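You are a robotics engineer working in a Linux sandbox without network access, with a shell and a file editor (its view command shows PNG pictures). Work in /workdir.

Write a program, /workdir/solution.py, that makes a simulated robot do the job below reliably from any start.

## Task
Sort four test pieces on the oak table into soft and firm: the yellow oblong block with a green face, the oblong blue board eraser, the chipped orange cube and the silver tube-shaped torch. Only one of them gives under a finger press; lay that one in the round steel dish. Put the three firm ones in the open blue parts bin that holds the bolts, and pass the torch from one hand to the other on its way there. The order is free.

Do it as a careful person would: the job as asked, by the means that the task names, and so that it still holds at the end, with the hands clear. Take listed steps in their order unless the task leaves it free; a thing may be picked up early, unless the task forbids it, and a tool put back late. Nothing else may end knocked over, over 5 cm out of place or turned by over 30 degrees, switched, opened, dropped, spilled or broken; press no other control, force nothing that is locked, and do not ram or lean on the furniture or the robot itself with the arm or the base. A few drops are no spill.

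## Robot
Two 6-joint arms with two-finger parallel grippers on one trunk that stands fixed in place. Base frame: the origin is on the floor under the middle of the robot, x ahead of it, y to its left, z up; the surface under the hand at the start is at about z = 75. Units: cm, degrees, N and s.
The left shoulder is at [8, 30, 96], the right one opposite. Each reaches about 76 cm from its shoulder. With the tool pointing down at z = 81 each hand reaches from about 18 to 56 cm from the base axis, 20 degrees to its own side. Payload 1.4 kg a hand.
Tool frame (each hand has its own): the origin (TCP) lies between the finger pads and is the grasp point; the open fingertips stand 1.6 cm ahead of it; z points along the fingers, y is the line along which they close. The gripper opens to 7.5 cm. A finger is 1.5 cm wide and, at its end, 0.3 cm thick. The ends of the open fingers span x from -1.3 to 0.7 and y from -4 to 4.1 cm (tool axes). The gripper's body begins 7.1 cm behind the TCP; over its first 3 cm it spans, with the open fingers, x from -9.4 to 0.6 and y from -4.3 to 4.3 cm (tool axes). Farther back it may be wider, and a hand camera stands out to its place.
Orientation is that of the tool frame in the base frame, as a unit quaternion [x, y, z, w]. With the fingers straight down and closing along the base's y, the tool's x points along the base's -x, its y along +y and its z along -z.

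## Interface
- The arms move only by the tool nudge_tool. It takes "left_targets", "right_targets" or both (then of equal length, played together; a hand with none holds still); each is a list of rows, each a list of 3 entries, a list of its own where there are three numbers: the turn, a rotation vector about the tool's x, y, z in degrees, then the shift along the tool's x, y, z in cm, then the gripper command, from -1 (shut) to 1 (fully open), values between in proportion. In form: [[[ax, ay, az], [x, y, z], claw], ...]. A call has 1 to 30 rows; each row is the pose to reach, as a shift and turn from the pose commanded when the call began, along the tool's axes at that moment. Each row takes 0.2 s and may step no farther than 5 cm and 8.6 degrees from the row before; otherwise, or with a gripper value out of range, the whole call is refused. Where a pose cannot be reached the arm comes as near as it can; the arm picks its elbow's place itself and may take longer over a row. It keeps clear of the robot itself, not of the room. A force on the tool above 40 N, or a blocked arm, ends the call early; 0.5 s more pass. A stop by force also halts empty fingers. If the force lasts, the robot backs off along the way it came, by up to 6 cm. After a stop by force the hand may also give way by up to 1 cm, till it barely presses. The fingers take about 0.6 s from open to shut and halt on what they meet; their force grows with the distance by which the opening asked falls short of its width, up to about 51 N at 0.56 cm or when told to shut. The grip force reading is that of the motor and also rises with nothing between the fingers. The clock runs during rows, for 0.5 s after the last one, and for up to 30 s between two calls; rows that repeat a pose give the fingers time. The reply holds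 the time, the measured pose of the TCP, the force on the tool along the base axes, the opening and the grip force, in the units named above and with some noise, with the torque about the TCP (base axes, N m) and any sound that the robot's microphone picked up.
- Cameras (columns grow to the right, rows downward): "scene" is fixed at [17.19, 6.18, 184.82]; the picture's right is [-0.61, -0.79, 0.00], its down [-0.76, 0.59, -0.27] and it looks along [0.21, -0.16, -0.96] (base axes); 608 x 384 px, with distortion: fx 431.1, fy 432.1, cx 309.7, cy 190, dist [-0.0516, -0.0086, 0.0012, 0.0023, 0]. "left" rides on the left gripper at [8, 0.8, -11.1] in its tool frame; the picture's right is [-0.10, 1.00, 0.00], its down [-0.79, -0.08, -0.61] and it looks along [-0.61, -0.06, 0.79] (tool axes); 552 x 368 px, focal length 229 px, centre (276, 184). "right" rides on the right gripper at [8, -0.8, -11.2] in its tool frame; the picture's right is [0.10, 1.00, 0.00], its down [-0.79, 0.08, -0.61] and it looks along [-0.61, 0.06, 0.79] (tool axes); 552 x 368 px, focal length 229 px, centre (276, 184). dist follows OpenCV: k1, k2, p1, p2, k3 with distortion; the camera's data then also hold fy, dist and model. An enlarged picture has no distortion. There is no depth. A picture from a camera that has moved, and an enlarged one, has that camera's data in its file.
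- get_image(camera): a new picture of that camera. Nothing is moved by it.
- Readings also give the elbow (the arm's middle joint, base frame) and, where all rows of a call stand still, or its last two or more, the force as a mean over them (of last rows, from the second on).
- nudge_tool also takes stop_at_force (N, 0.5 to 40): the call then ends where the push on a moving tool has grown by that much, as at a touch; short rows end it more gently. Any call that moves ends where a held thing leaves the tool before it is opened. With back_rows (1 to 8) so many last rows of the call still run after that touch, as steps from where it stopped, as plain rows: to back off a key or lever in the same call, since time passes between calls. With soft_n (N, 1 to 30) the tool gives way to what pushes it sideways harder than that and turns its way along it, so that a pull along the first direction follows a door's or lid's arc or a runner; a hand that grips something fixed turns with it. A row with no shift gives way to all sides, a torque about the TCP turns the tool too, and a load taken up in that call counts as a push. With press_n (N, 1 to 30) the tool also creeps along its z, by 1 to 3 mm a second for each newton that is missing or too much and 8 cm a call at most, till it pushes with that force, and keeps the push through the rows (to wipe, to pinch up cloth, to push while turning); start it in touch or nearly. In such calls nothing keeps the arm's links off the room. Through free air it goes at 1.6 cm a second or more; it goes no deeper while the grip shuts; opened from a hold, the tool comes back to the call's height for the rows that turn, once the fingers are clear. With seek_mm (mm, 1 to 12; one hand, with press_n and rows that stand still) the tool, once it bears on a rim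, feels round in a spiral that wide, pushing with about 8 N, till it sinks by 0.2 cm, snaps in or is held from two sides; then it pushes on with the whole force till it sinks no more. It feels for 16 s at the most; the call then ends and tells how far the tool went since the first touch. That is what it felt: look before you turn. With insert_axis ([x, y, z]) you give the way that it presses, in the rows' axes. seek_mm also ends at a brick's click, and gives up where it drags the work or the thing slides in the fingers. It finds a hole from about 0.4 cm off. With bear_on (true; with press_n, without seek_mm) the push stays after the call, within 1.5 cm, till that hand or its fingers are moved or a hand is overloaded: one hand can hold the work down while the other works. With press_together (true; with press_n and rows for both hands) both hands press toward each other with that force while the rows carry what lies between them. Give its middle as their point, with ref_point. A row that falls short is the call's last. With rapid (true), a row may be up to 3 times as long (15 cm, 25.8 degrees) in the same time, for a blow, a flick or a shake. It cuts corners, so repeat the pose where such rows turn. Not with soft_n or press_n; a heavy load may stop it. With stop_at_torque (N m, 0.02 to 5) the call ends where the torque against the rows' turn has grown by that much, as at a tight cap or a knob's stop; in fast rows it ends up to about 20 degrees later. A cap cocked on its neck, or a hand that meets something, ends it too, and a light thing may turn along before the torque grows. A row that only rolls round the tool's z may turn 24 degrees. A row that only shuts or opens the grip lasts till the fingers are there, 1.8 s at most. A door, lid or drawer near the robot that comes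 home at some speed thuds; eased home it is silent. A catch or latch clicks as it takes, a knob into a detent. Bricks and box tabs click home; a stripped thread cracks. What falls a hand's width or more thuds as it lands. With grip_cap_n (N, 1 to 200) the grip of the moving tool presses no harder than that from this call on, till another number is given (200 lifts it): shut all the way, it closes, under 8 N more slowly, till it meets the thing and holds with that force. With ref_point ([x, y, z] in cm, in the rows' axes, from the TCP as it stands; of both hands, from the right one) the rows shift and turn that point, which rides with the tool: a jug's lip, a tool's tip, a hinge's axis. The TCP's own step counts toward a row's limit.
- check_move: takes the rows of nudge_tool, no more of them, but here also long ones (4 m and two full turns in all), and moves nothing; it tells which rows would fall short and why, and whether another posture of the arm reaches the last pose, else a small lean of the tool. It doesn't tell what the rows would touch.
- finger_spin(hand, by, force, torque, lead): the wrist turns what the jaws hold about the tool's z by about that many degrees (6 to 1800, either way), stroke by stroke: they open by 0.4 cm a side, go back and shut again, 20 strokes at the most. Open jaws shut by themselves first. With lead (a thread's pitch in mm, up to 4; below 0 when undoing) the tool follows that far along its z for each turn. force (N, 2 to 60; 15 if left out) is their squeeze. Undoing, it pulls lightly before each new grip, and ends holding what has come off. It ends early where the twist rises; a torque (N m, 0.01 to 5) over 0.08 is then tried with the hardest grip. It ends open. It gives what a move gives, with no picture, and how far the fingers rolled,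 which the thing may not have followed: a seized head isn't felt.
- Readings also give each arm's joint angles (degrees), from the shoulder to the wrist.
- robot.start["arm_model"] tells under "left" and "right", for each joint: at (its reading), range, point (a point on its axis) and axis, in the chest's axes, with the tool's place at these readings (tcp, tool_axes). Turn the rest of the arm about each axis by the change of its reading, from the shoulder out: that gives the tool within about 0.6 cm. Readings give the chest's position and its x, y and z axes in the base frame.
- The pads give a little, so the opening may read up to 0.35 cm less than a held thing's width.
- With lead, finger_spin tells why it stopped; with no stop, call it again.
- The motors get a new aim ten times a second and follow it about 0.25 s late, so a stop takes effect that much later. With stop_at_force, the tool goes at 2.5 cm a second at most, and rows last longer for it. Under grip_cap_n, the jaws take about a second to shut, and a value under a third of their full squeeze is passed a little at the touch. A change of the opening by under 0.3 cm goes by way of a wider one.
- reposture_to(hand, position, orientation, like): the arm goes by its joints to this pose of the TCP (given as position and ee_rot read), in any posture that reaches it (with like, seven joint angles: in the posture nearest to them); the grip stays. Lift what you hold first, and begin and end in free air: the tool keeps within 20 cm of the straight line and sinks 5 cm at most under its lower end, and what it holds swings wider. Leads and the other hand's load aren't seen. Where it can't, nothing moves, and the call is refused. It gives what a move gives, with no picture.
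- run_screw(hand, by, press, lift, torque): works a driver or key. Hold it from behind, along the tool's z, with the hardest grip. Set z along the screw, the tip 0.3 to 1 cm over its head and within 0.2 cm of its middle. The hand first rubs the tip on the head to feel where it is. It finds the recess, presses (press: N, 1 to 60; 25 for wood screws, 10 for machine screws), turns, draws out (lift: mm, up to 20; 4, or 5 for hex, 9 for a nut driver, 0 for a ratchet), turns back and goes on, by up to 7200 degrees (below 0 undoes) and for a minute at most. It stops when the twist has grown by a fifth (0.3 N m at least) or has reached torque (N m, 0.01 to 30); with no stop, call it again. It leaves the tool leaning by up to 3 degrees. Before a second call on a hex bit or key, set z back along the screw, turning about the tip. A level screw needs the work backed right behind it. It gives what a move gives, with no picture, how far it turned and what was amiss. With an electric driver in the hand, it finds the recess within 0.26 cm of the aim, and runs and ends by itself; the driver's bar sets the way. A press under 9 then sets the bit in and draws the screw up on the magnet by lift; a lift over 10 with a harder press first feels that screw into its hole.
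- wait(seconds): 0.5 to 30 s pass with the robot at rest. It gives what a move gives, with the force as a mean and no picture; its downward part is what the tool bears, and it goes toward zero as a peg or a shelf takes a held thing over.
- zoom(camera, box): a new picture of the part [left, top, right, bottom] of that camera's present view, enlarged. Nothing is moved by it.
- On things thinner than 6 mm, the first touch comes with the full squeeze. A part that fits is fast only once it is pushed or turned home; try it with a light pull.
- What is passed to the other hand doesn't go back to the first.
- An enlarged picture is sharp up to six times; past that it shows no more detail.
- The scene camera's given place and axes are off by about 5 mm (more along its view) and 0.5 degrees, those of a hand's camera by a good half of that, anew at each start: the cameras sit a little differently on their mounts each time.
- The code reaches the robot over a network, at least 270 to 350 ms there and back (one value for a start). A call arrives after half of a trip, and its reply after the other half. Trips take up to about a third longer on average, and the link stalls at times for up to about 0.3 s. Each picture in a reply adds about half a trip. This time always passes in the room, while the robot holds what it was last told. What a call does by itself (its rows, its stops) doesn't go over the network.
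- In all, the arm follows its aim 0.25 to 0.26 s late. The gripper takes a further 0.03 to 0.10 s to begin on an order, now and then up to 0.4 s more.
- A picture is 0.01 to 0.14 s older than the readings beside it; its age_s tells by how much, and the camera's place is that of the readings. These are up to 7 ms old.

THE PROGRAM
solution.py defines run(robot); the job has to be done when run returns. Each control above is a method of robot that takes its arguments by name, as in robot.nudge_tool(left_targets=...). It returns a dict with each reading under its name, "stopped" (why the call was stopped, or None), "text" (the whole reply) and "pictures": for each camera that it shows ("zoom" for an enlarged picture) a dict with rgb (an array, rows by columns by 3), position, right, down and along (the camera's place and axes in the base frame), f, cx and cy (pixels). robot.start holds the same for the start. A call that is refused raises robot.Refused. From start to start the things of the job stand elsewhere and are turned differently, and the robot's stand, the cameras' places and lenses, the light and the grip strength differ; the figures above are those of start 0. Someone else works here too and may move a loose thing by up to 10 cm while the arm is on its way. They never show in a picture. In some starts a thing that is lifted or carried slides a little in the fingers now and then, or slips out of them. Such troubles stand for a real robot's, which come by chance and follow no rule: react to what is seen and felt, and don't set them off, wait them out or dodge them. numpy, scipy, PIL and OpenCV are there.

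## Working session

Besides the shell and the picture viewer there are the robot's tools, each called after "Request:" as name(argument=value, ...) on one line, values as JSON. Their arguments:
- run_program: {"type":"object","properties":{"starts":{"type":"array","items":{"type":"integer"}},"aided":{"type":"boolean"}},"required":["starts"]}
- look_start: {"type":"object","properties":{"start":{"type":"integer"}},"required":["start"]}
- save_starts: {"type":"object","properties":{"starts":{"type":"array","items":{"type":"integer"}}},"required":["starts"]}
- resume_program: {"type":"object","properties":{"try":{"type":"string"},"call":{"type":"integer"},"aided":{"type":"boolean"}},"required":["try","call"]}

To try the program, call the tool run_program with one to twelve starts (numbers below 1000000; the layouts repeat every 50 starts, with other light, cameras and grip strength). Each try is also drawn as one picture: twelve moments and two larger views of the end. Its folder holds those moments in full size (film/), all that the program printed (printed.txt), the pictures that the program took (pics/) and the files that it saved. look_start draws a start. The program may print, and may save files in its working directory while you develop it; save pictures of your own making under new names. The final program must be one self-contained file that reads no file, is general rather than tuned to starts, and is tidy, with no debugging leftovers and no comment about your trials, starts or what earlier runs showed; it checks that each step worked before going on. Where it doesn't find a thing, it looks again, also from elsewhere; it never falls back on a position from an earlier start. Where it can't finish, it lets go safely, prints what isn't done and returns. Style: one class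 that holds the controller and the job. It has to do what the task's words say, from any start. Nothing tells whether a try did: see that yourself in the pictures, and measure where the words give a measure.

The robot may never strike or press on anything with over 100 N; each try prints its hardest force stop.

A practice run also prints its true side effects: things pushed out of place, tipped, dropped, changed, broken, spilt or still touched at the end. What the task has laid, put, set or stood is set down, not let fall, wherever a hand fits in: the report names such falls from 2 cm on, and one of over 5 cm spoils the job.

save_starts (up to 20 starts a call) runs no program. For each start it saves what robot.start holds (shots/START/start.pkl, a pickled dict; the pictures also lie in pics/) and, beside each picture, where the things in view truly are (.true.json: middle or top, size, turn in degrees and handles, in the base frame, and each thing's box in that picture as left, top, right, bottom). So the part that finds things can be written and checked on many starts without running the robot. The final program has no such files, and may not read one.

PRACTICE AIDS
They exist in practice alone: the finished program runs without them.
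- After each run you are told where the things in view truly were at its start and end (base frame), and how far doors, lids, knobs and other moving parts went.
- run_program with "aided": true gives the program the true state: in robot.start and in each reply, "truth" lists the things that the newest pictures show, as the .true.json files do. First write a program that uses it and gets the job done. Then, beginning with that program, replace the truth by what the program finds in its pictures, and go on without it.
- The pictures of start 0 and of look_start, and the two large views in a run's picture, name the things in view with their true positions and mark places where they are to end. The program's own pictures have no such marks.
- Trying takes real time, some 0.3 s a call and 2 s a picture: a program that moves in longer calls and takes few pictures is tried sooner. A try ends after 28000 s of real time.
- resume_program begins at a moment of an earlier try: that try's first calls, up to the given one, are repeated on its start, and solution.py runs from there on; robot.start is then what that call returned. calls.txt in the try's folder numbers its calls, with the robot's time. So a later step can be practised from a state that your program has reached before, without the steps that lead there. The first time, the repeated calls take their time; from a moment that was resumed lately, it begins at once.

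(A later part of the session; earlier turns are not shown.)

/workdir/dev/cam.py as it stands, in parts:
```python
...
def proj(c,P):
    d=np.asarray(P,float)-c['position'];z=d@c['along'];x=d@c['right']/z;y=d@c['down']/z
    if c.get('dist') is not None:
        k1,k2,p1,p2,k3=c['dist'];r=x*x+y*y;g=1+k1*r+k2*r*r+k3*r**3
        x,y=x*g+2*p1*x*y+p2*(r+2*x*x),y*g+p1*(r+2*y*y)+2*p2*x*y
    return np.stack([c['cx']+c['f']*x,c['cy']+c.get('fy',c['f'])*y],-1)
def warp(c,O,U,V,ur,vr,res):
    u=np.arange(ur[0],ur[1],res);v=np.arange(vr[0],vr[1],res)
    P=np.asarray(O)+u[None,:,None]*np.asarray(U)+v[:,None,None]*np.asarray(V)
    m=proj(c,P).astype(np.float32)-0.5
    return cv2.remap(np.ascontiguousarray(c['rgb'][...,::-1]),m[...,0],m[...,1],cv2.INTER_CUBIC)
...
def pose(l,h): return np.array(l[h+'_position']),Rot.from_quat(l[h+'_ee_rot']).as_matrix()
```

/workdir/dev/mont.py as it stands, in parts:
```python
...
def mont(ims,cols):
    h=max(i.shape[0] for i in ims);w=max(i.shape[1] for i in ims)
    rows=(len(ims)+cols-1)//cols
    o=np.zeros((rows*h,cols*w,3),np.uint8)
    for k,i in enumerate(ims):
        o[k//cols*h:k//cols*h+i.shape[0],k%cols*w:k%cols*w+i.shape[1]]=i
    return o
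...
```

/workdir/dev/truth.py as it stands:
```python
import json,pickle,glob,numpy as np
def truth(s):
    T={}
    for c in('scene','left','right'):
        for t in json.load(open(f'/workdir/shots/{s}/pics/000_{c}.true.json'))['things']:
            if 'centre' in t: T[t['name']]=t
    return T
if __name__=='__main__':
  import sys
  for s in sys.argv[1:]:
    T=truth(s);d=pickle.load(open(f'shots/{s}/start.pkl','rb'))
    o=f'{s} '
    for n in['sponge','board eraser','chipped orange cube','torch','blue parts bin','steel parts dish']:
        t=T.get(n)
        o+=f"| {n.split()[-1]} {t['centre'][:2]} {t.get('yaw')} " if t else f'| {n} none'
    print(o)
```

View /workdir/view/a.png

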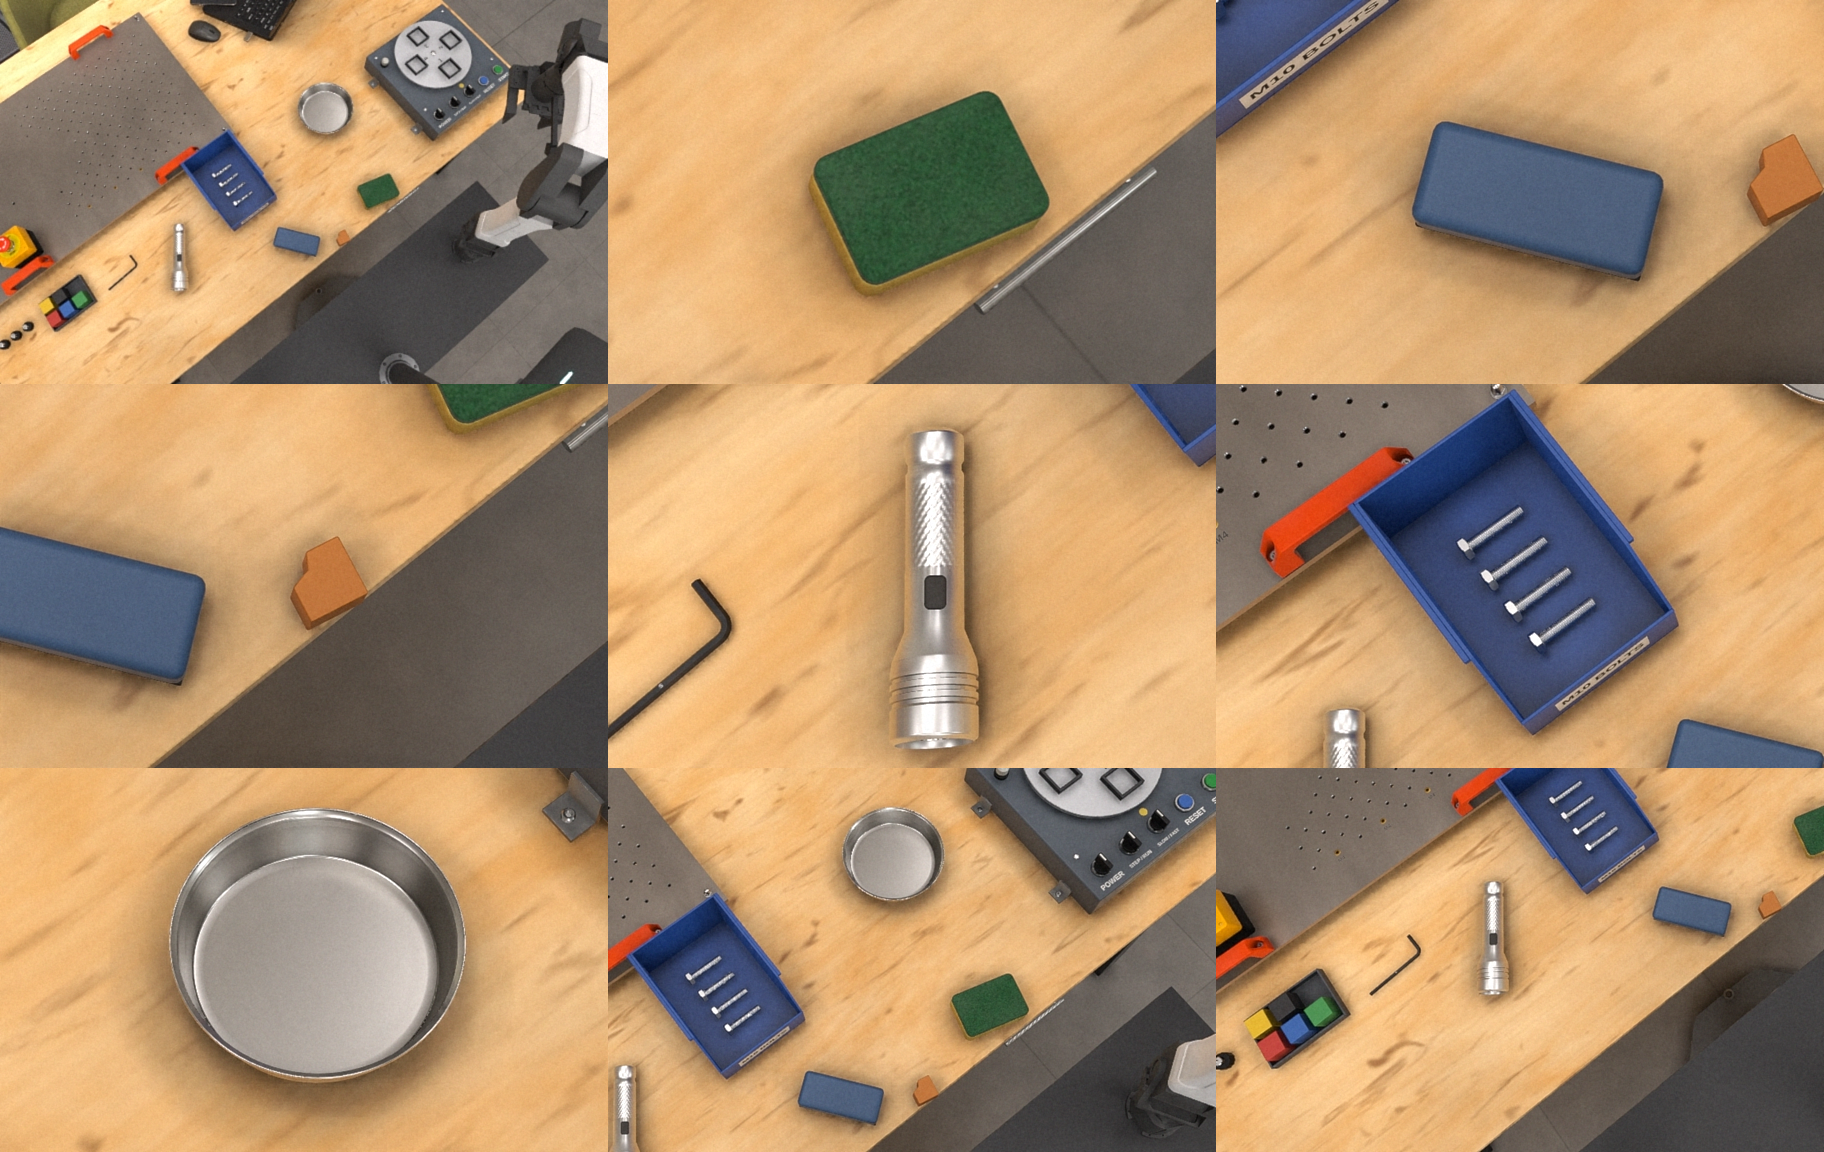

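View /workdir/view/b.png

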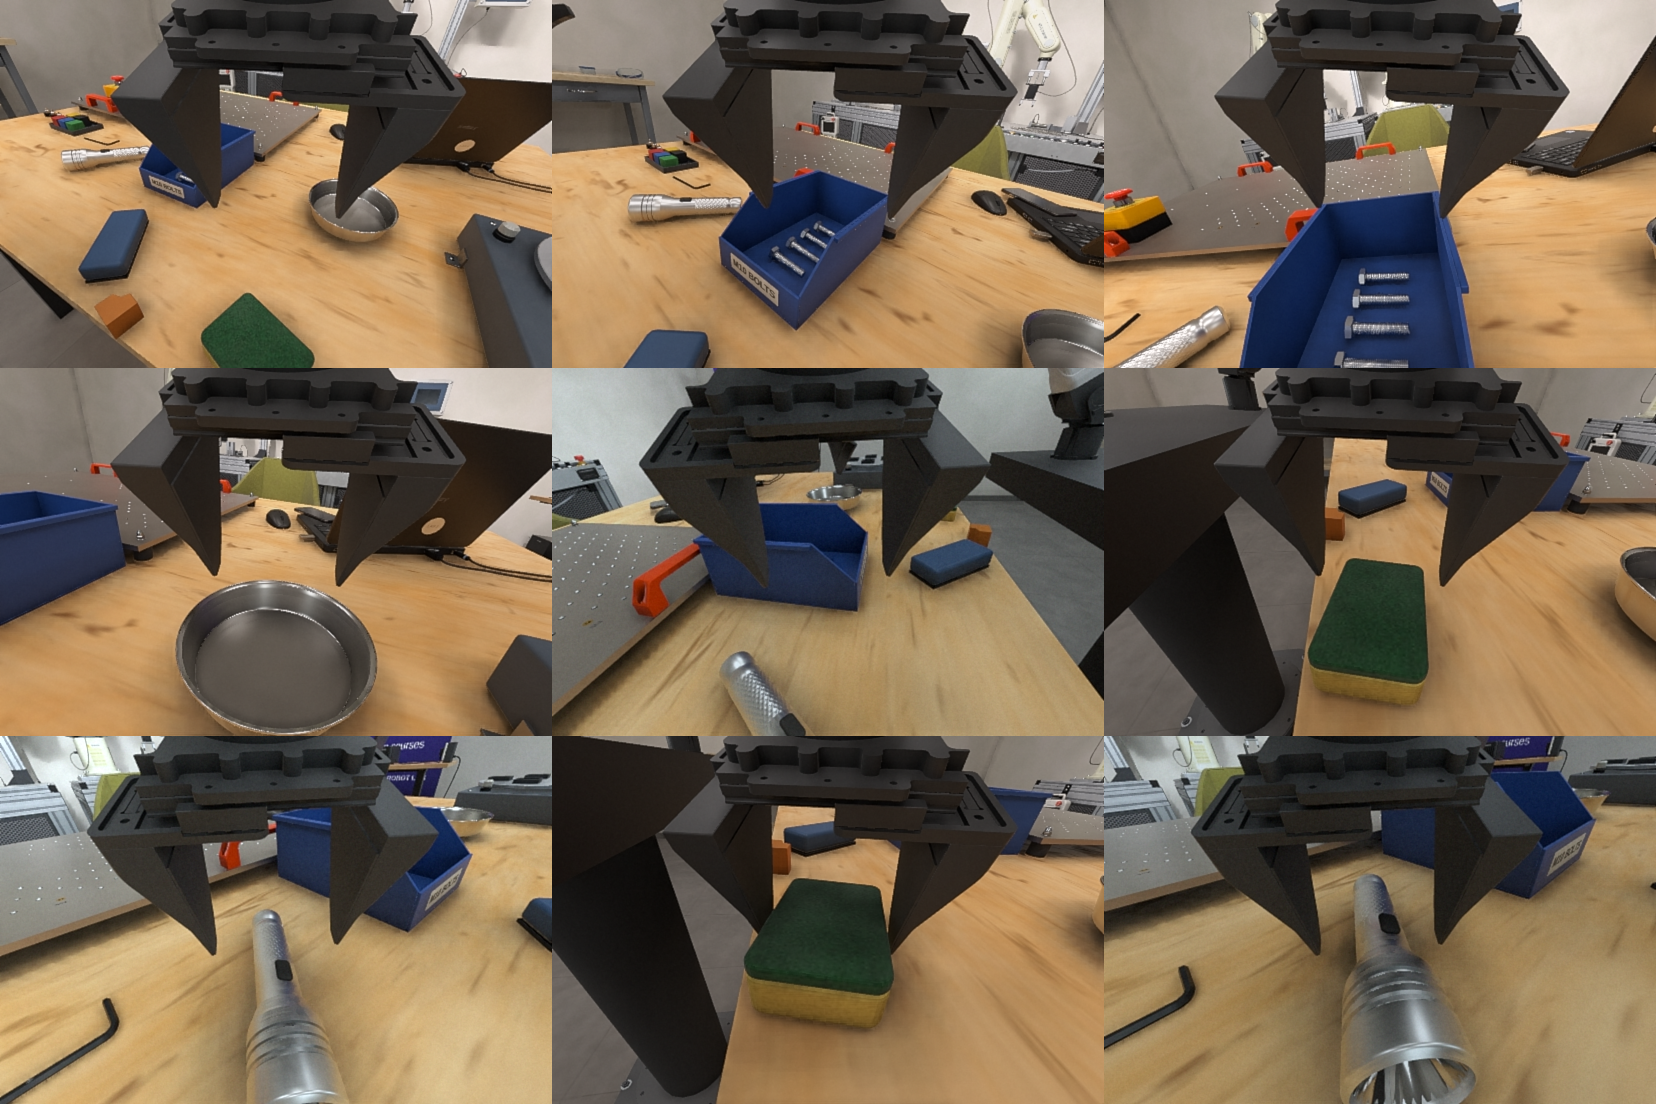

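```bash
cd /workdir && cat > dev/reg0.py <<'E'
import sys;sys.path.insert(0,'dev')
from cam import *;from mont import mont;import pickle,time
from scipy.optimize import least_squares
RES=0.125;XR=(10,95);YR=(-60,60);Z=75
def ortho(c,xr=XR,yr=YR):
    x=np.arange(xr[0],xr[1],RES);y=np.arange(yr[0],yr[1],RES)
    P=np.stack(np.broadcast_arrays(x[:,None],y[None,:],Z),-1)
    m=proj(c,P).astype(np.float32)-0.5
    d=P-c['position'];z=d@c['along']
    m[z<3]=-10
    if c['position'][2]<140:
        r=np.linalg.norm(d,axis=-1);m[(r*r/(c['position'][2]-Z)/c['f']>0.45)]=-10
    return cv2.remap(c['rgb'],m[...,0],m[...,1],cv2.INTER_LINEAR)
def grain(rgb):
    f=rgb.astype(np.float32)+1;s=cv2.GaussianBlur(f,(0,0),1)
    hsv=cv2.cvtColor(s/256,cv2.COLOR_RGB2HSV)
    w=((hsv[...,0]>18)&(hsv[...,0]<52)&(hsv[...,1]>0.22)&(hsv[...,1]<0.68)&(hsv[...,2]>0.25)).astype(np.uint8)
    w=cv2.erode(w,np.ones((7,7),np.uint8)).astype(np.float32)
    g=np.log(f[...,1]+f[...,2])
    b=lambda s:cv2.GaussianBlur(g*w,(0,0),s)/(cv2.GaussianBlur(w,(0,0),s)+1e-4)
    return np.clip(b(1.)-b(4.),-.06,.06)*w,w
def match(G,W,c,rad,half=20):
    g,w=grain(ortho(c));A=[];Bq=[]
    cov=cv2.blur(w*W,(2*half+1,2*half+1))
    for i in range(half+rad,g.shape[0]-half-rad,half):
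        for j in range(half+rad,g.shape[1]-half-rad,half):
            if cov[i,j]<0.6: continue
            s=cv2.matchTemplate(G[i-half-rad:i+half+rad+1,j-half-rad:j+half+rad+1],g[i-half:i+half+1,j-half:j+half+1],cv2.TM_CCOEFF_NORMED)
            a,b=np.unravel_index(s.argmax(),s.shape)
            if s[a,b]<0.4 or min(a,b)==0 or max(a,b)==2*rad: continue
            da=0.5*(s[a-1,b]-s[a+1,b])/(s[a-1,b]-2*s[a,b]+s[a+1,b]);db=0.5*(s[a,b-1]-s[a,b+1])/(s[a,b-1]-2*s[a,b]+s[a,b+1])
            A.append((i,j));Bq.append((i+a+da-rad,j+b+db-rad))
    f=lambda q:np.c_[np.reshape(q,(-1,2))*RES+[XR[0],YR[0]],np.full(len(q),Z)]
    return f(A),f(Bq)
def moved(c,p,v):
    R=Rot.from_rotvec(v[3:],degrees=True).as_matrix();o=dict(c)
    o['position']=p+v[:3]+R@(c['position']-p)
    for k in('right','down','along'):o[k]=R@c[k]
    return o
def register(G,W,c,p):
    v=np.zeros(6)
    for rad,sc in((32,0.4),(12,0.15),(5,0.08)):
        cc=moved(c,p,v);A,Bq=match(G,W,cc,rad)
        if len(A)<6: return v,0,0
        rays=(A-cc['position'])@Rot.from_rotvec(v[3:],degrees=True).as_matrix()
        def err(v):
            R=Rot.from_rotvec(v[3:],degrees=True).as_matrix();o=p+v[:3]+R@(c['position']-p);r=rays@R.T
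            return (o+r*((Z-o[2])/r[:,2:]))[:,:2]-Bq[:,:2]
        for s in(sc*5,sc*2.5,sc*1.5,sc,sc):
            w=1/(1+(np.linalg.norm(err(v),axis=1)/s)**2)
            v=least_squares(lambda v:np.r_[(err(v)*w[:,None]).ravel()/s,v/[1.5,1.5,1,4,4,4]],v).x
        e=np.linalg.norm(err(v),axis=1)
    return v,(e<0.15).sum(),len(e)
if __name__=='__main__':
  for run in sys.argv[1:]:
    st,log=pickle.load(open(run+'/log.pkl','rb'))
    O=0
    for tag,cam,o,l in log:
        if tag=='tile':
            t=ortho(o['pictures']['zoom']);O=np.where(cv2.erode(t.max(2),np.ones((3,3)))[...,None]>0,t,O).astype(np.uint8)
    G,W=grain(O);ims=[]
    for tag,cam,o,l in log:
        if cam in('left','right'):
            p,R=pose(l,cam);c=o['pictures'][cam];t=time.time()
            v,n,m=register(G,W,c,p)
            print(tag,cam,p,np.round(v[:3],2),np.round(v[3:],1),'tool',np.round(v[3:]@R,1),n,m,round(time.time()-t,1))
            if len(ims)<1: ims.append(grain(ortho(moved(c,p,v)))[0])
    cv2.imwrite('view/a.png',np.clip(np.hstack([G]+ims)*2000+128,0,255))
E
python3 dev/reg0.py runs/003_start0 runs/003_start13
```

```text
a right [ 31.7  -25.45  94.71] [-0.43 -0.52  0.06] [-1.6 -0.5  2.2] tool [ 0.8  0.1 -2.6] 142 172 0.4
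a left [31.78 25.47 94.8 ] [-0.81 -0.04 -0.22] [ 2.   0.5 -1.1] tool [-1.3  1.2  1.6] 158 195 0.4
bin right [43.14 -7.13 92.51] [-0.41 -0.38 -0.06] [-2.3 -1.   1.9] tool [ 1.1  0.3 -2.9] 100 120 0.3
bin right [51.37  0.19 90.34] [-0.47 -0.31 -0.27] [-2.4 -0.8  1.8] tool [ 1.1 -0.2 -2.9] 68 72 0.3
dish right [ 54.09 -28.95  86.13] [-0.36 -0.12 -0.  ] [-1.7 -0.   2.1] tool [ 0.4  0.3 -2.7] 61 71 0.3
bin left [45.46 19.22 88.24] [-0.58 -0.03 -0.15] [ 2.3  0.  -1.1] tool [-0.3  2.1  1.3] 68 75 0.3
sponge right [ 30.01 -25.32  86.58] [-0.35 -0.48 -0.03] [-1.4 -1.1  2.4] tool [ 0.6  1.1 -2.8] 78 88 0.3
torch left [48.03 24.37 87.28] [-0.75 -0.25 -0.13] [ 2.   0.7 -1.5] tool [-0.8  1.7  1.9] 69 101 0.3
sponge right [ 29.88 -25.26  81.53] [-0.37 -0.44  0.06] [-1.5 -1.1  2.4] tool [ 0.5  1.1 -2.8] 56 67 0.3
torch left [47.86 24.45 81.7 ] [-0.79 -0.25 -0.13] [ 2.1  0.6 -1.4] tool [-0.9  1.6  1.8] 61 83 0.3
sponge right [ 29.9  -25.43  77.12] [-0.34 -0.34 -0.01] [-1.3 -1.2  2.8] tool [ 0.5  0.9 -3.2] 33 37 0.2
torch left [48.34 24.39 77.86] [-0.75 -0.26 -0.12] [ 2.2  0.5 -1.3] tool [-1.   1.7  1.8] 48 59 0.3
held left [48.11 24.46 77.66] [-0.74 -0.22 -0.11] [ 2.2  0.6 -1.3] tool [-1.   1.6  1.7] 48 61 0.3
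held right [ 29.9  -25.48  77.19] [-0.33 -0.3  -0.01] [-1.4 -1.2  2.6] tool [ 0.6  1.  -2.9] 33 39 0.3
up right [ 29.81 -25.52  86.08] [-0.33 -0.5  -0.05] [-1.2 -1.1  2.6] tool [ 0.4  0.9 -2.9] 49 63 0.2
up left [47.32 24.57 85.6 ] [-0.74 -0.16 -0.24] [ 2.   0.9 -1.4] tool [-0.7  1.8  1.7] 65 85 0.3
a right [ 31.71 -25.38  94.96] [ 0.97  0.86 -0.2 ] [-1.2 -0.7 -1.7] tool [ 1.8 -0.2  1.1] 105 124 0.3
a left [31.83 25.33 94.88] [ 0.66  0.6  -0.04] [ 1.1 -0.4 -1.3] tool [-0.7  0.   1.6] 120 148 0.3
bin right [43.1  -2.21 92.18] [ 0.62  0.93 -0.23] [-0.7 -0.9 -1.8] tool [ 1.8 -0.4  1. ] 67 78 0.3
bin right [51.01  5.44 90.34] [ 0.44  1.13 -0.42] [-0.5 -1.  -1.4] tool [ 1.  -1.3  0.7] 41 47 0.2
dish right [ 50.96 -18.41  85.23] [ 0.77  1.12 -0.16] [-0.7 -0.7 -1.5] tool [ 1.4 -0.6  1. ] 66 70 0.3
bin left [45.12 24.01 88.44] [0.45 0.2  0.05] [ 1.4 -0.7 -1.6] tool [-0.4  1.   2. ] 56 66 0.3
sponge right [ 33.58 -23.65  86.62] [ 0.78  0.88 -0.19] [-2.4 -0.7 -0.8] tool [0.1 2.5 0.8] 47 52 0.2
torch left [50.92 28.29 87.17] [0.45 0.8  0.07] [ 0.9  0.4 -1.8] tool [-0.2 -0.3  2. ] 62 73 0.3
sponge right [ 33.49 -23.64  81.48] [ 0.85  0.78 -0.11] [-2.3 -0.6 -0.7] tool [0.1 2.4 0.8] 37 41 0.2
torch left [50.88 28.32 82.08] [0.42 0.77 0.07] [ 0.9  0.3 -1.8] tool [-0.2 -0.4  1.9] 58 63 0.3
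sponge right [ 33.62 -23.57  77.22] [ 0.87  0.75 -0.11] [-2.2 -0.6 -0.8] tool [0.2 2.3 0.8] 22 28 0.2
torch left [51.   28.38 77.47] [0.4  0.78 0.12] [ 0.9  0.3 -1.7] tool [-0.2 -0.3  1.9] 41 48 0.3
held left [50.92 28.46 77.19] [0.41 0.83 0.14] [ 0.9  0.3 -1.7] tool [-0.2 -0.3  1.9] 50 56 0.3
held right [ 33.57 -23.54  77.28] [ 0.88  0.67 -0.14] [-2.2 -0.6 -0.9] tool [0.2 2.2 0.9] 32 34 0.2
up right [ 33.16 -23.68  85.76] [ 0.85  0.8  -0.18] [-2.4 -0.6 -0.8] tool [0.1 2.5 0.9] 44 49 0.2
up left [50.07 28.33 85.15] [ 0.44  0.94 -0.05] [ 0.8  0.5 -1.5] tool [-0.5 -0.2  1.7] 65 76 0.3[ WARN:0@4.905] global loadsave.cpp:1063 imwrite_ Unsupported depth image for selected encoder is fallbacked to CV_8U.
```

View /workdir/view/a.png

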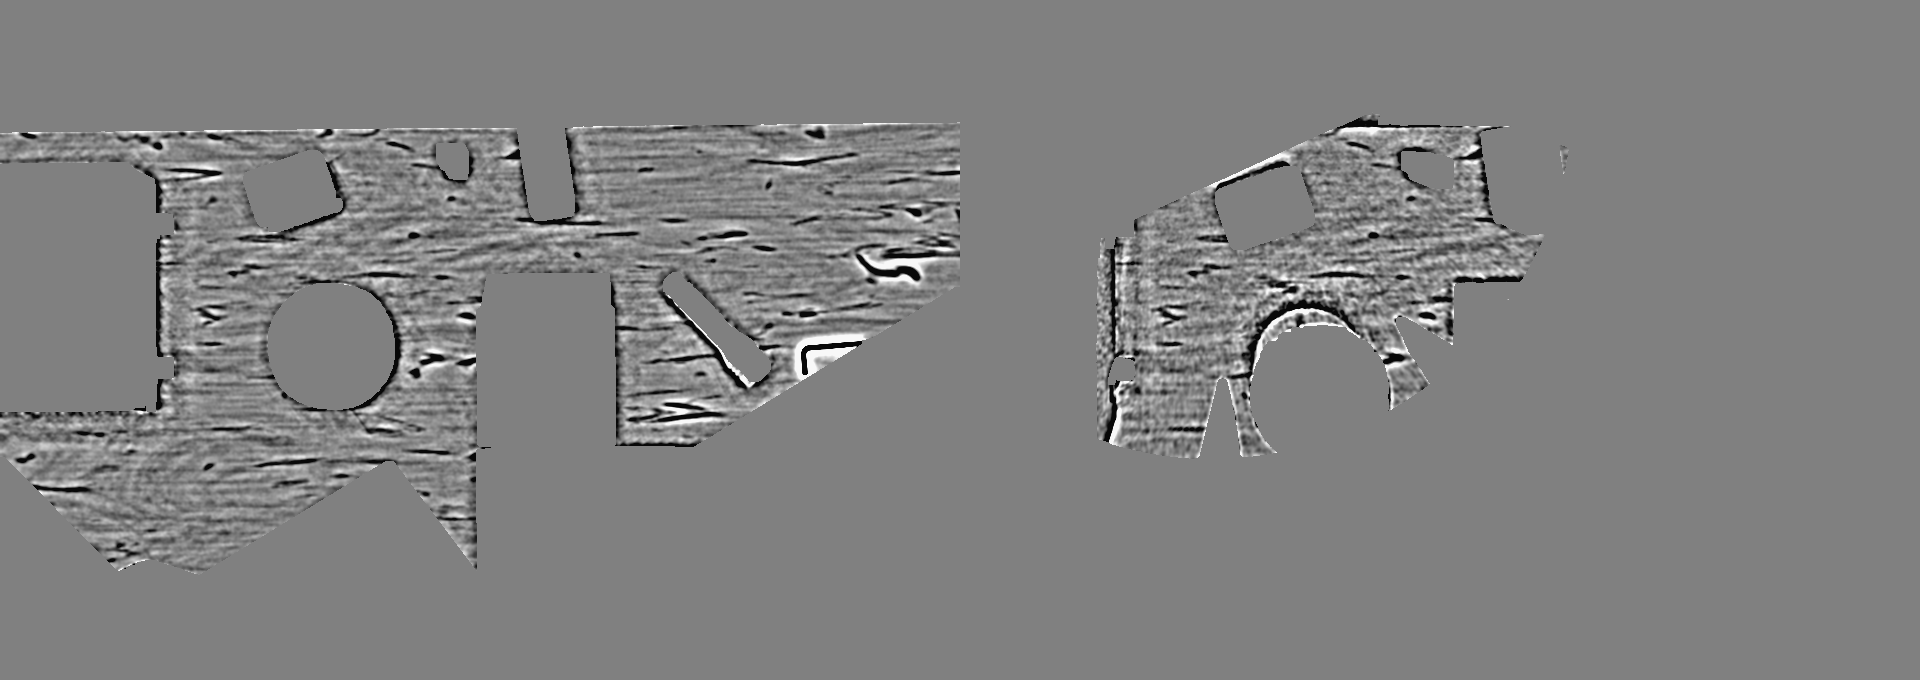

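```bash
cd /workdir && cat > dev/wire.py <<'E'
from reg0 import *
st,log=pickle.load(open('runs/003_start0/log.pkl','rb'))
O=0
for tag,cam,o,l in log:
    if tag=='tile':
        t=ortho(o['pictures']['zoom']);O=np.where(cv2.erode(t.max(2),np.ones((3,3)))[...,None]>0,t,O).astype(np.uint8)
G,W=grain(O)
def cam(i):
    tag,cm,o,l=log[i];c=o['pictures'][cm]
    if cm in('left','right'):
        p,R=pose(l,cm);v,_,_=register(G,W,c,p);return moved(c,p,v)
    return c
def ray(c,u,v): 
    r=c['along']+(u-c['cx'])/c['f']*c['right']+(v-c['cy'])/c['f']*c['down'];return r/np.linalg.norm(r)
def at(c,u,v,z): r=ray(c,u,v);return c['position']+r*(z-c['position'][2])/r[2]
c=cam(5)
print('back lip',at(c,1348-1216,508-384,84),at(c,1521-1216,386-384,84),'lip front',at(c,1466-1216,664-384,84),at(c,1634-1216,540-384,84))
print('front top',at(c,1524-1216,722-384,79.5),at(c,1674-1216,611-384,79.5),'foot',at(c,1532-1216,734-384,75),at(c,1677-1216,628-384,75))
c=cam(6);print('dish',[at(c,u,v-768,79.2).round(2) for u,v in((169,945),(466,945),(318,809),(318,1079))])
B=np.array([54.45,2.75,75])
def lines(im,c,L,col):
    for a in L:
        a=np.array(a,float);a=np.concatenate([np.linspace(a[i],a[i+1],10) for i in range(len(a)-1)]);a=a[(a-c['position'])@c['along']>1]
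        cv2.polylines(im,[np.int32((proj(c,a)*1.6-0.5)*16)],False,col,1,cv2.LINE_AA,4)
L=[]
for s in(-1,1): L.append(B+[[-10,7*s,0],[-10,7*s,4.5],[-5,7*s,9],[10,7*s,9],[10,7*s,0],[-10,7*s,0]])
for x,z in((-10,0),(-10,4.5),(10,9),(10,0)):L.append(B+[[x,-7,z],[x,7,z]])
D=np.mean([at(cam(6),u,v-768,79.2) for u,v in((169,945),(466,945),(318,809),(318,1079))],0);a=np.linspace(0,6.283,30)
for r,z in((7.3,0),(6.1,-4)):L.append(D+np.c_[r*np.cos(a),r*np.sin(a),a*0+z])
for z in(89.3,85.3):L.append([[-10,-38,z],[12,-38,z],[12,38,z],[-10,38,z],[-10,-38,z]])
ims=[]
for i in(11,15,14,18):
    c=cam(i);im=cv2.resize(c['rgb'][...,::-1],None,fx=1.6,fy=1.6);im=(255*(im/255.)**0.7).astype(np.uint8);lines(im,c,L,(0,255,0));ims.append(cv2.rotate(im,cv2.ROTATE_180))
cv2.imwrite('view/a.png',mont(ims,2))
E
python3 dev/wire.py
```

```text
back lip [64.17921671 10.39688513 84.        ] [64.30794357 -5.13634442 84.        ] lip front [49.2350148 10.2173223 84.       ] [49.35544779 -4.65786685 84.        ]
front top [44.45539717  9.51258729 79.5       ] [44.45355822 -4.20585636 79.5       ] foot [44.48552501  9.70748481 75.        ] [44.37696438 -4.01573575 75.        ]
dish [array([ 60.28, -23.21,  79.2 ]), array([ 51.04, -35.08,  79.2 ]), array([ 61.65, -33.94,  79.2 ]), array([ 49.93, -24.62,  79.2 ])]
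```

View /workdir/view/a.png

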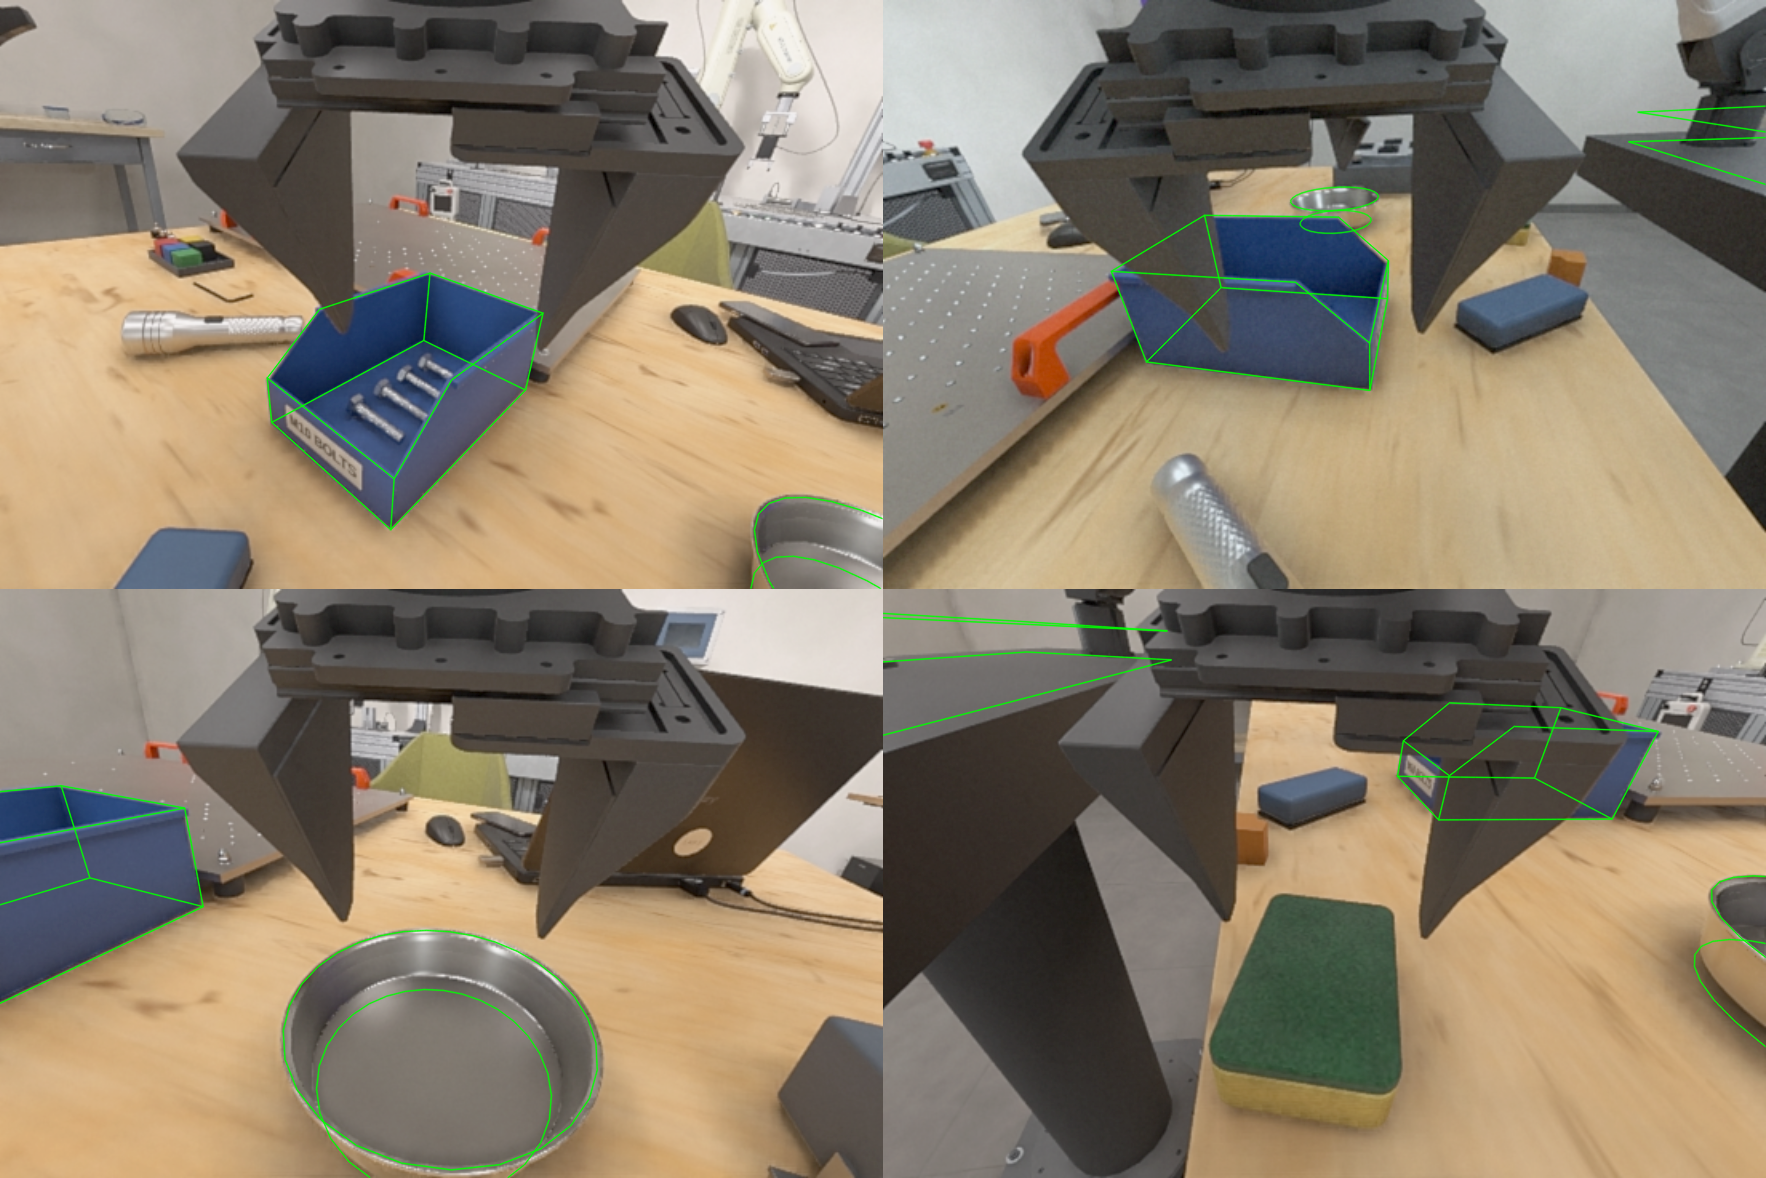

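Request:
save_starts(starts=[50,51,52,53,54,55,56,57,58,59,60,61,62,63,64,65,66,67,68,69])

```text
shots/50: start.pkl, pics/000_scene.true.json, pics/000_right.true.json, pics/000_left.true.json
shots/51: start.pkl, pics/000_scene.true.json, pics/000_right.true.json, pics/000_left.true.json
shots/52: start.pkl, pics/000_scene.true.json, pics/000_right.true.json, pics/000_left.true.json
shots/53: start.pkl, pics/000_scene.true.json, pics/000_right.true.json, pics/000_left.true.json
shots/54: start.pkl, pics/000_scene.true.json, pics/000_right.true.json, pics/000_left.true.json
shots/55: start.pkl, pics/000_scene.true.json, pics/000_right.true.json, pics/000_left.true.json
shots/56: start.pkl, pics/000_scene.true.json, pics/000_right.true.json, pics/000_left.true.json
shots/57: start.pkl, pics/000_scene.true.json, pics/000_right.true.json, pics/000_left.true.json
shots/58: start.pkl, pics/000_scene.true.json, pics/000_right.true.json, pics/000_left.true.json
shots/59: start.pkl, pics/000_scene.true.json, pics/000_right.true.json, pics/000_left.true.json
shots/60: start.pkl, pics/000_scene.true.json, pics/000_right.true.json, pics/000_left.true.json
shots/61: start.pkl, pics/000_scene.true.json, pics/000_right.true.json, pics/000_left.true.json
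shots/62: start.pkl, pics/000_scene.true.json, pics/000_right.true.json, pics/000_left.true.json
shots/63: start.pkl, pics/000_scene.true.json, pics/000_right.true.json, pics/000_left.true.json
shots/64: start.pkl, pics/000_scene.true.json, pics/000_right.true.json, pics/000_left.true.json
shots/65: start.pkl, pics/000_scene.true.json, pics/000_right.true.json, pics/000_left.true.json
shots/66: start.pkl, pics/000_scene.true.json, pics/000_right.true.json, pics/000_left.true.json
shots/67: start.pkl, pics/000_scene.true.json, pics/000_right.true.json, pics/000_left.true.json
shots/68: start.pkl, pics/000_scene.true.json, pics/000_right.true.json, pics/000_left.true.json
shots/69: start.pkl, pics/000_scene.true.json, pics/000_right.true.json, pics/000_left.true.json
```

```bash
cd /workdir && python3 dev/truth.py 50 51 52 55; python3 - <<'E'
import sys;sys.path.insert(0,'/workdir/dev')
from truth import *;from cam import *;from mont import mont
def C(s,c='scene'):return pickle.load(open(f'/workdir/shots/{s}/start.pkl','rb'))['pictures'][c]
for s in range(50,70):print(s,C(s)['position'],C(s)['f'],C(s-50)['position'],C(s,'left')['f'])
def ray(c,u,v):
    K=np.array([[c['f'],0,c['cx']],[0,c['fy'],c['cy']],[0,0,1]]);x,y=cv2.undistortPoints(np.array([[[u,v]]],float),K,c['dist']).ravel()
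    r=c['along']+x*c['right']+y*c['down'];return r/np.linalg.norm(r)
def tri(obs):
    A=0;b=0
    for s,u,v in obs:
        c=C(s);r=ray(c,u,v);M=np.eye(3)-np.outer(r,r);A=A+M;b=b+M@c['position']
    return np.linalg.solve(A,b)
print('front right',tri([(3,85,588-384),(0,547,259),(12,299,436-384),(5,1271-1216,553-384)]))
print('front left',tri([(9,176,42),(10,1110-608,295),(12,487,699-384)]))
ims=[]
for s in range(50,70):
    im=warp(C(s),[0,0,75],[0,1,0],[1,0,0],(-55,55),(10,85),0.25);cv2.putText(im,str(s),(5,25),0,0.9,(0,0,255),2);ims.append(im)
cv2.imwrite('/workdir/view/a.png',mont(ims,4))
E
```

```text
50 | sponge [30.0, -25.4] None | eraser [32.8, -1.0] -142.0 | cube [26.5, -10.5] -11.0 | torch [48.1, 24.4] 147.0 | bin [55.0, 3.0] -90.0 | dish [56.2, -29.0] 110.0 
51 | sponge [32.7, -18.5] None | eraser [38.5, 9.2] 99.0 | cube [31.1, -1.5] -117.0 | torch [51.2, 18.6] -143.0 | bin [55.0, 3.0] -90.0 | dish [55.8, -17.8] 67.0 
52 | sponge [34.5, -13.1] None | eraser [44.2, 2.8] -86.0 | cube [37.4, 2.7] 46.0 | torch [37.7, 27.6] 36.0 | bin [60.0, 8.0] -90.0 | dish [72.4, -12.8] 116.0 
55 | sponge [35.6, -9.8] None | eraser [33.6, 9.5] -117.0 | cube [53.8, -3.4] -120.0 | torch [48.3, 28.4] -104.0 | bin [60.0, 8.0] -90.0 | dish [53.1, -23.6] -93.0 
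50 [ 21.86   1.33 185.83] 429.7 [ 17.19   6.18 184.82] 229.1
51 [ 41.81  -3.13 179.28] 438.1 [  8.72   6.36 176.76] 229.1
52 [ 60.95  15.52 180.8 ] 489.8 [ 70.22   0.51 182.27] 229.1
53 [ 57.65   1.12 182.44] 446.5 [ 47.4  -23.15 180.53] 229.1
54 [ 27.3   31.05 215.96] 500.7 [ 55.17  19.35 178.51] 229.1
55 [ 62.84  16.6  176.79] 440.3 [ 48.69  -9.85 178.91] 229.1
56 [ 10.93  12.03 213.15] 500.7 [ 31.37   4.22 184.24] 229.1
57 [ 52.43 -11.3  185.23] 365.9 [ 65.   -15.29 184.64] 229.1
58 [ 49.68  -6.48 179.85] 382.0 [ 54.27  31.89 175.56] 229.1
59 [ 59.61  -0.29 175.05] 427.0 [ 21.41 -40.53 174.71] 229.1
60 [ 82.26  10.35 211.69] 500.7 [ 59.37  24.38 180.5 ] 229.1
61 [ 47.32 -10.81 177.41] 442.3 [  8.12 -27.33 210.08] 229.1
62 [ 44.71   3.67 181.97] 377.0 [ 42.17   2.59 182.2 ] 229.1
63 [ 52.8  -35.2  176.06] 442.8 [ 66.4   16.29 172.95] 229.1
64 [ 56.92 -25.09 171.31] 385.5 [ 55.05  25.06 174.97] 229.1
65 [ 44.08 -14.32 214.82] 500.7 [ 45.1  -10.16 180.91] 229.1
66 [ 59.15  17.8  175.22] 366.1 [ 63.4  -14.05 175.4 ] 229.1
67 [ 57.77 -23.31 176.84] 405.2 [  7.46  11.13 178.66] 229.1
68 [ 73.61 -14.87 178.22] 386.1 [ 49.42 -23.43 180.43] 229.1
69 [ 37.27 -17.07 185.46] 500.7 [ 49.65  44.64 215.13] 229.1
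front right [  6.48695412 -36.52921803 105.00451714]
front left [16.13815577 42.05673392 85.53862889]
```

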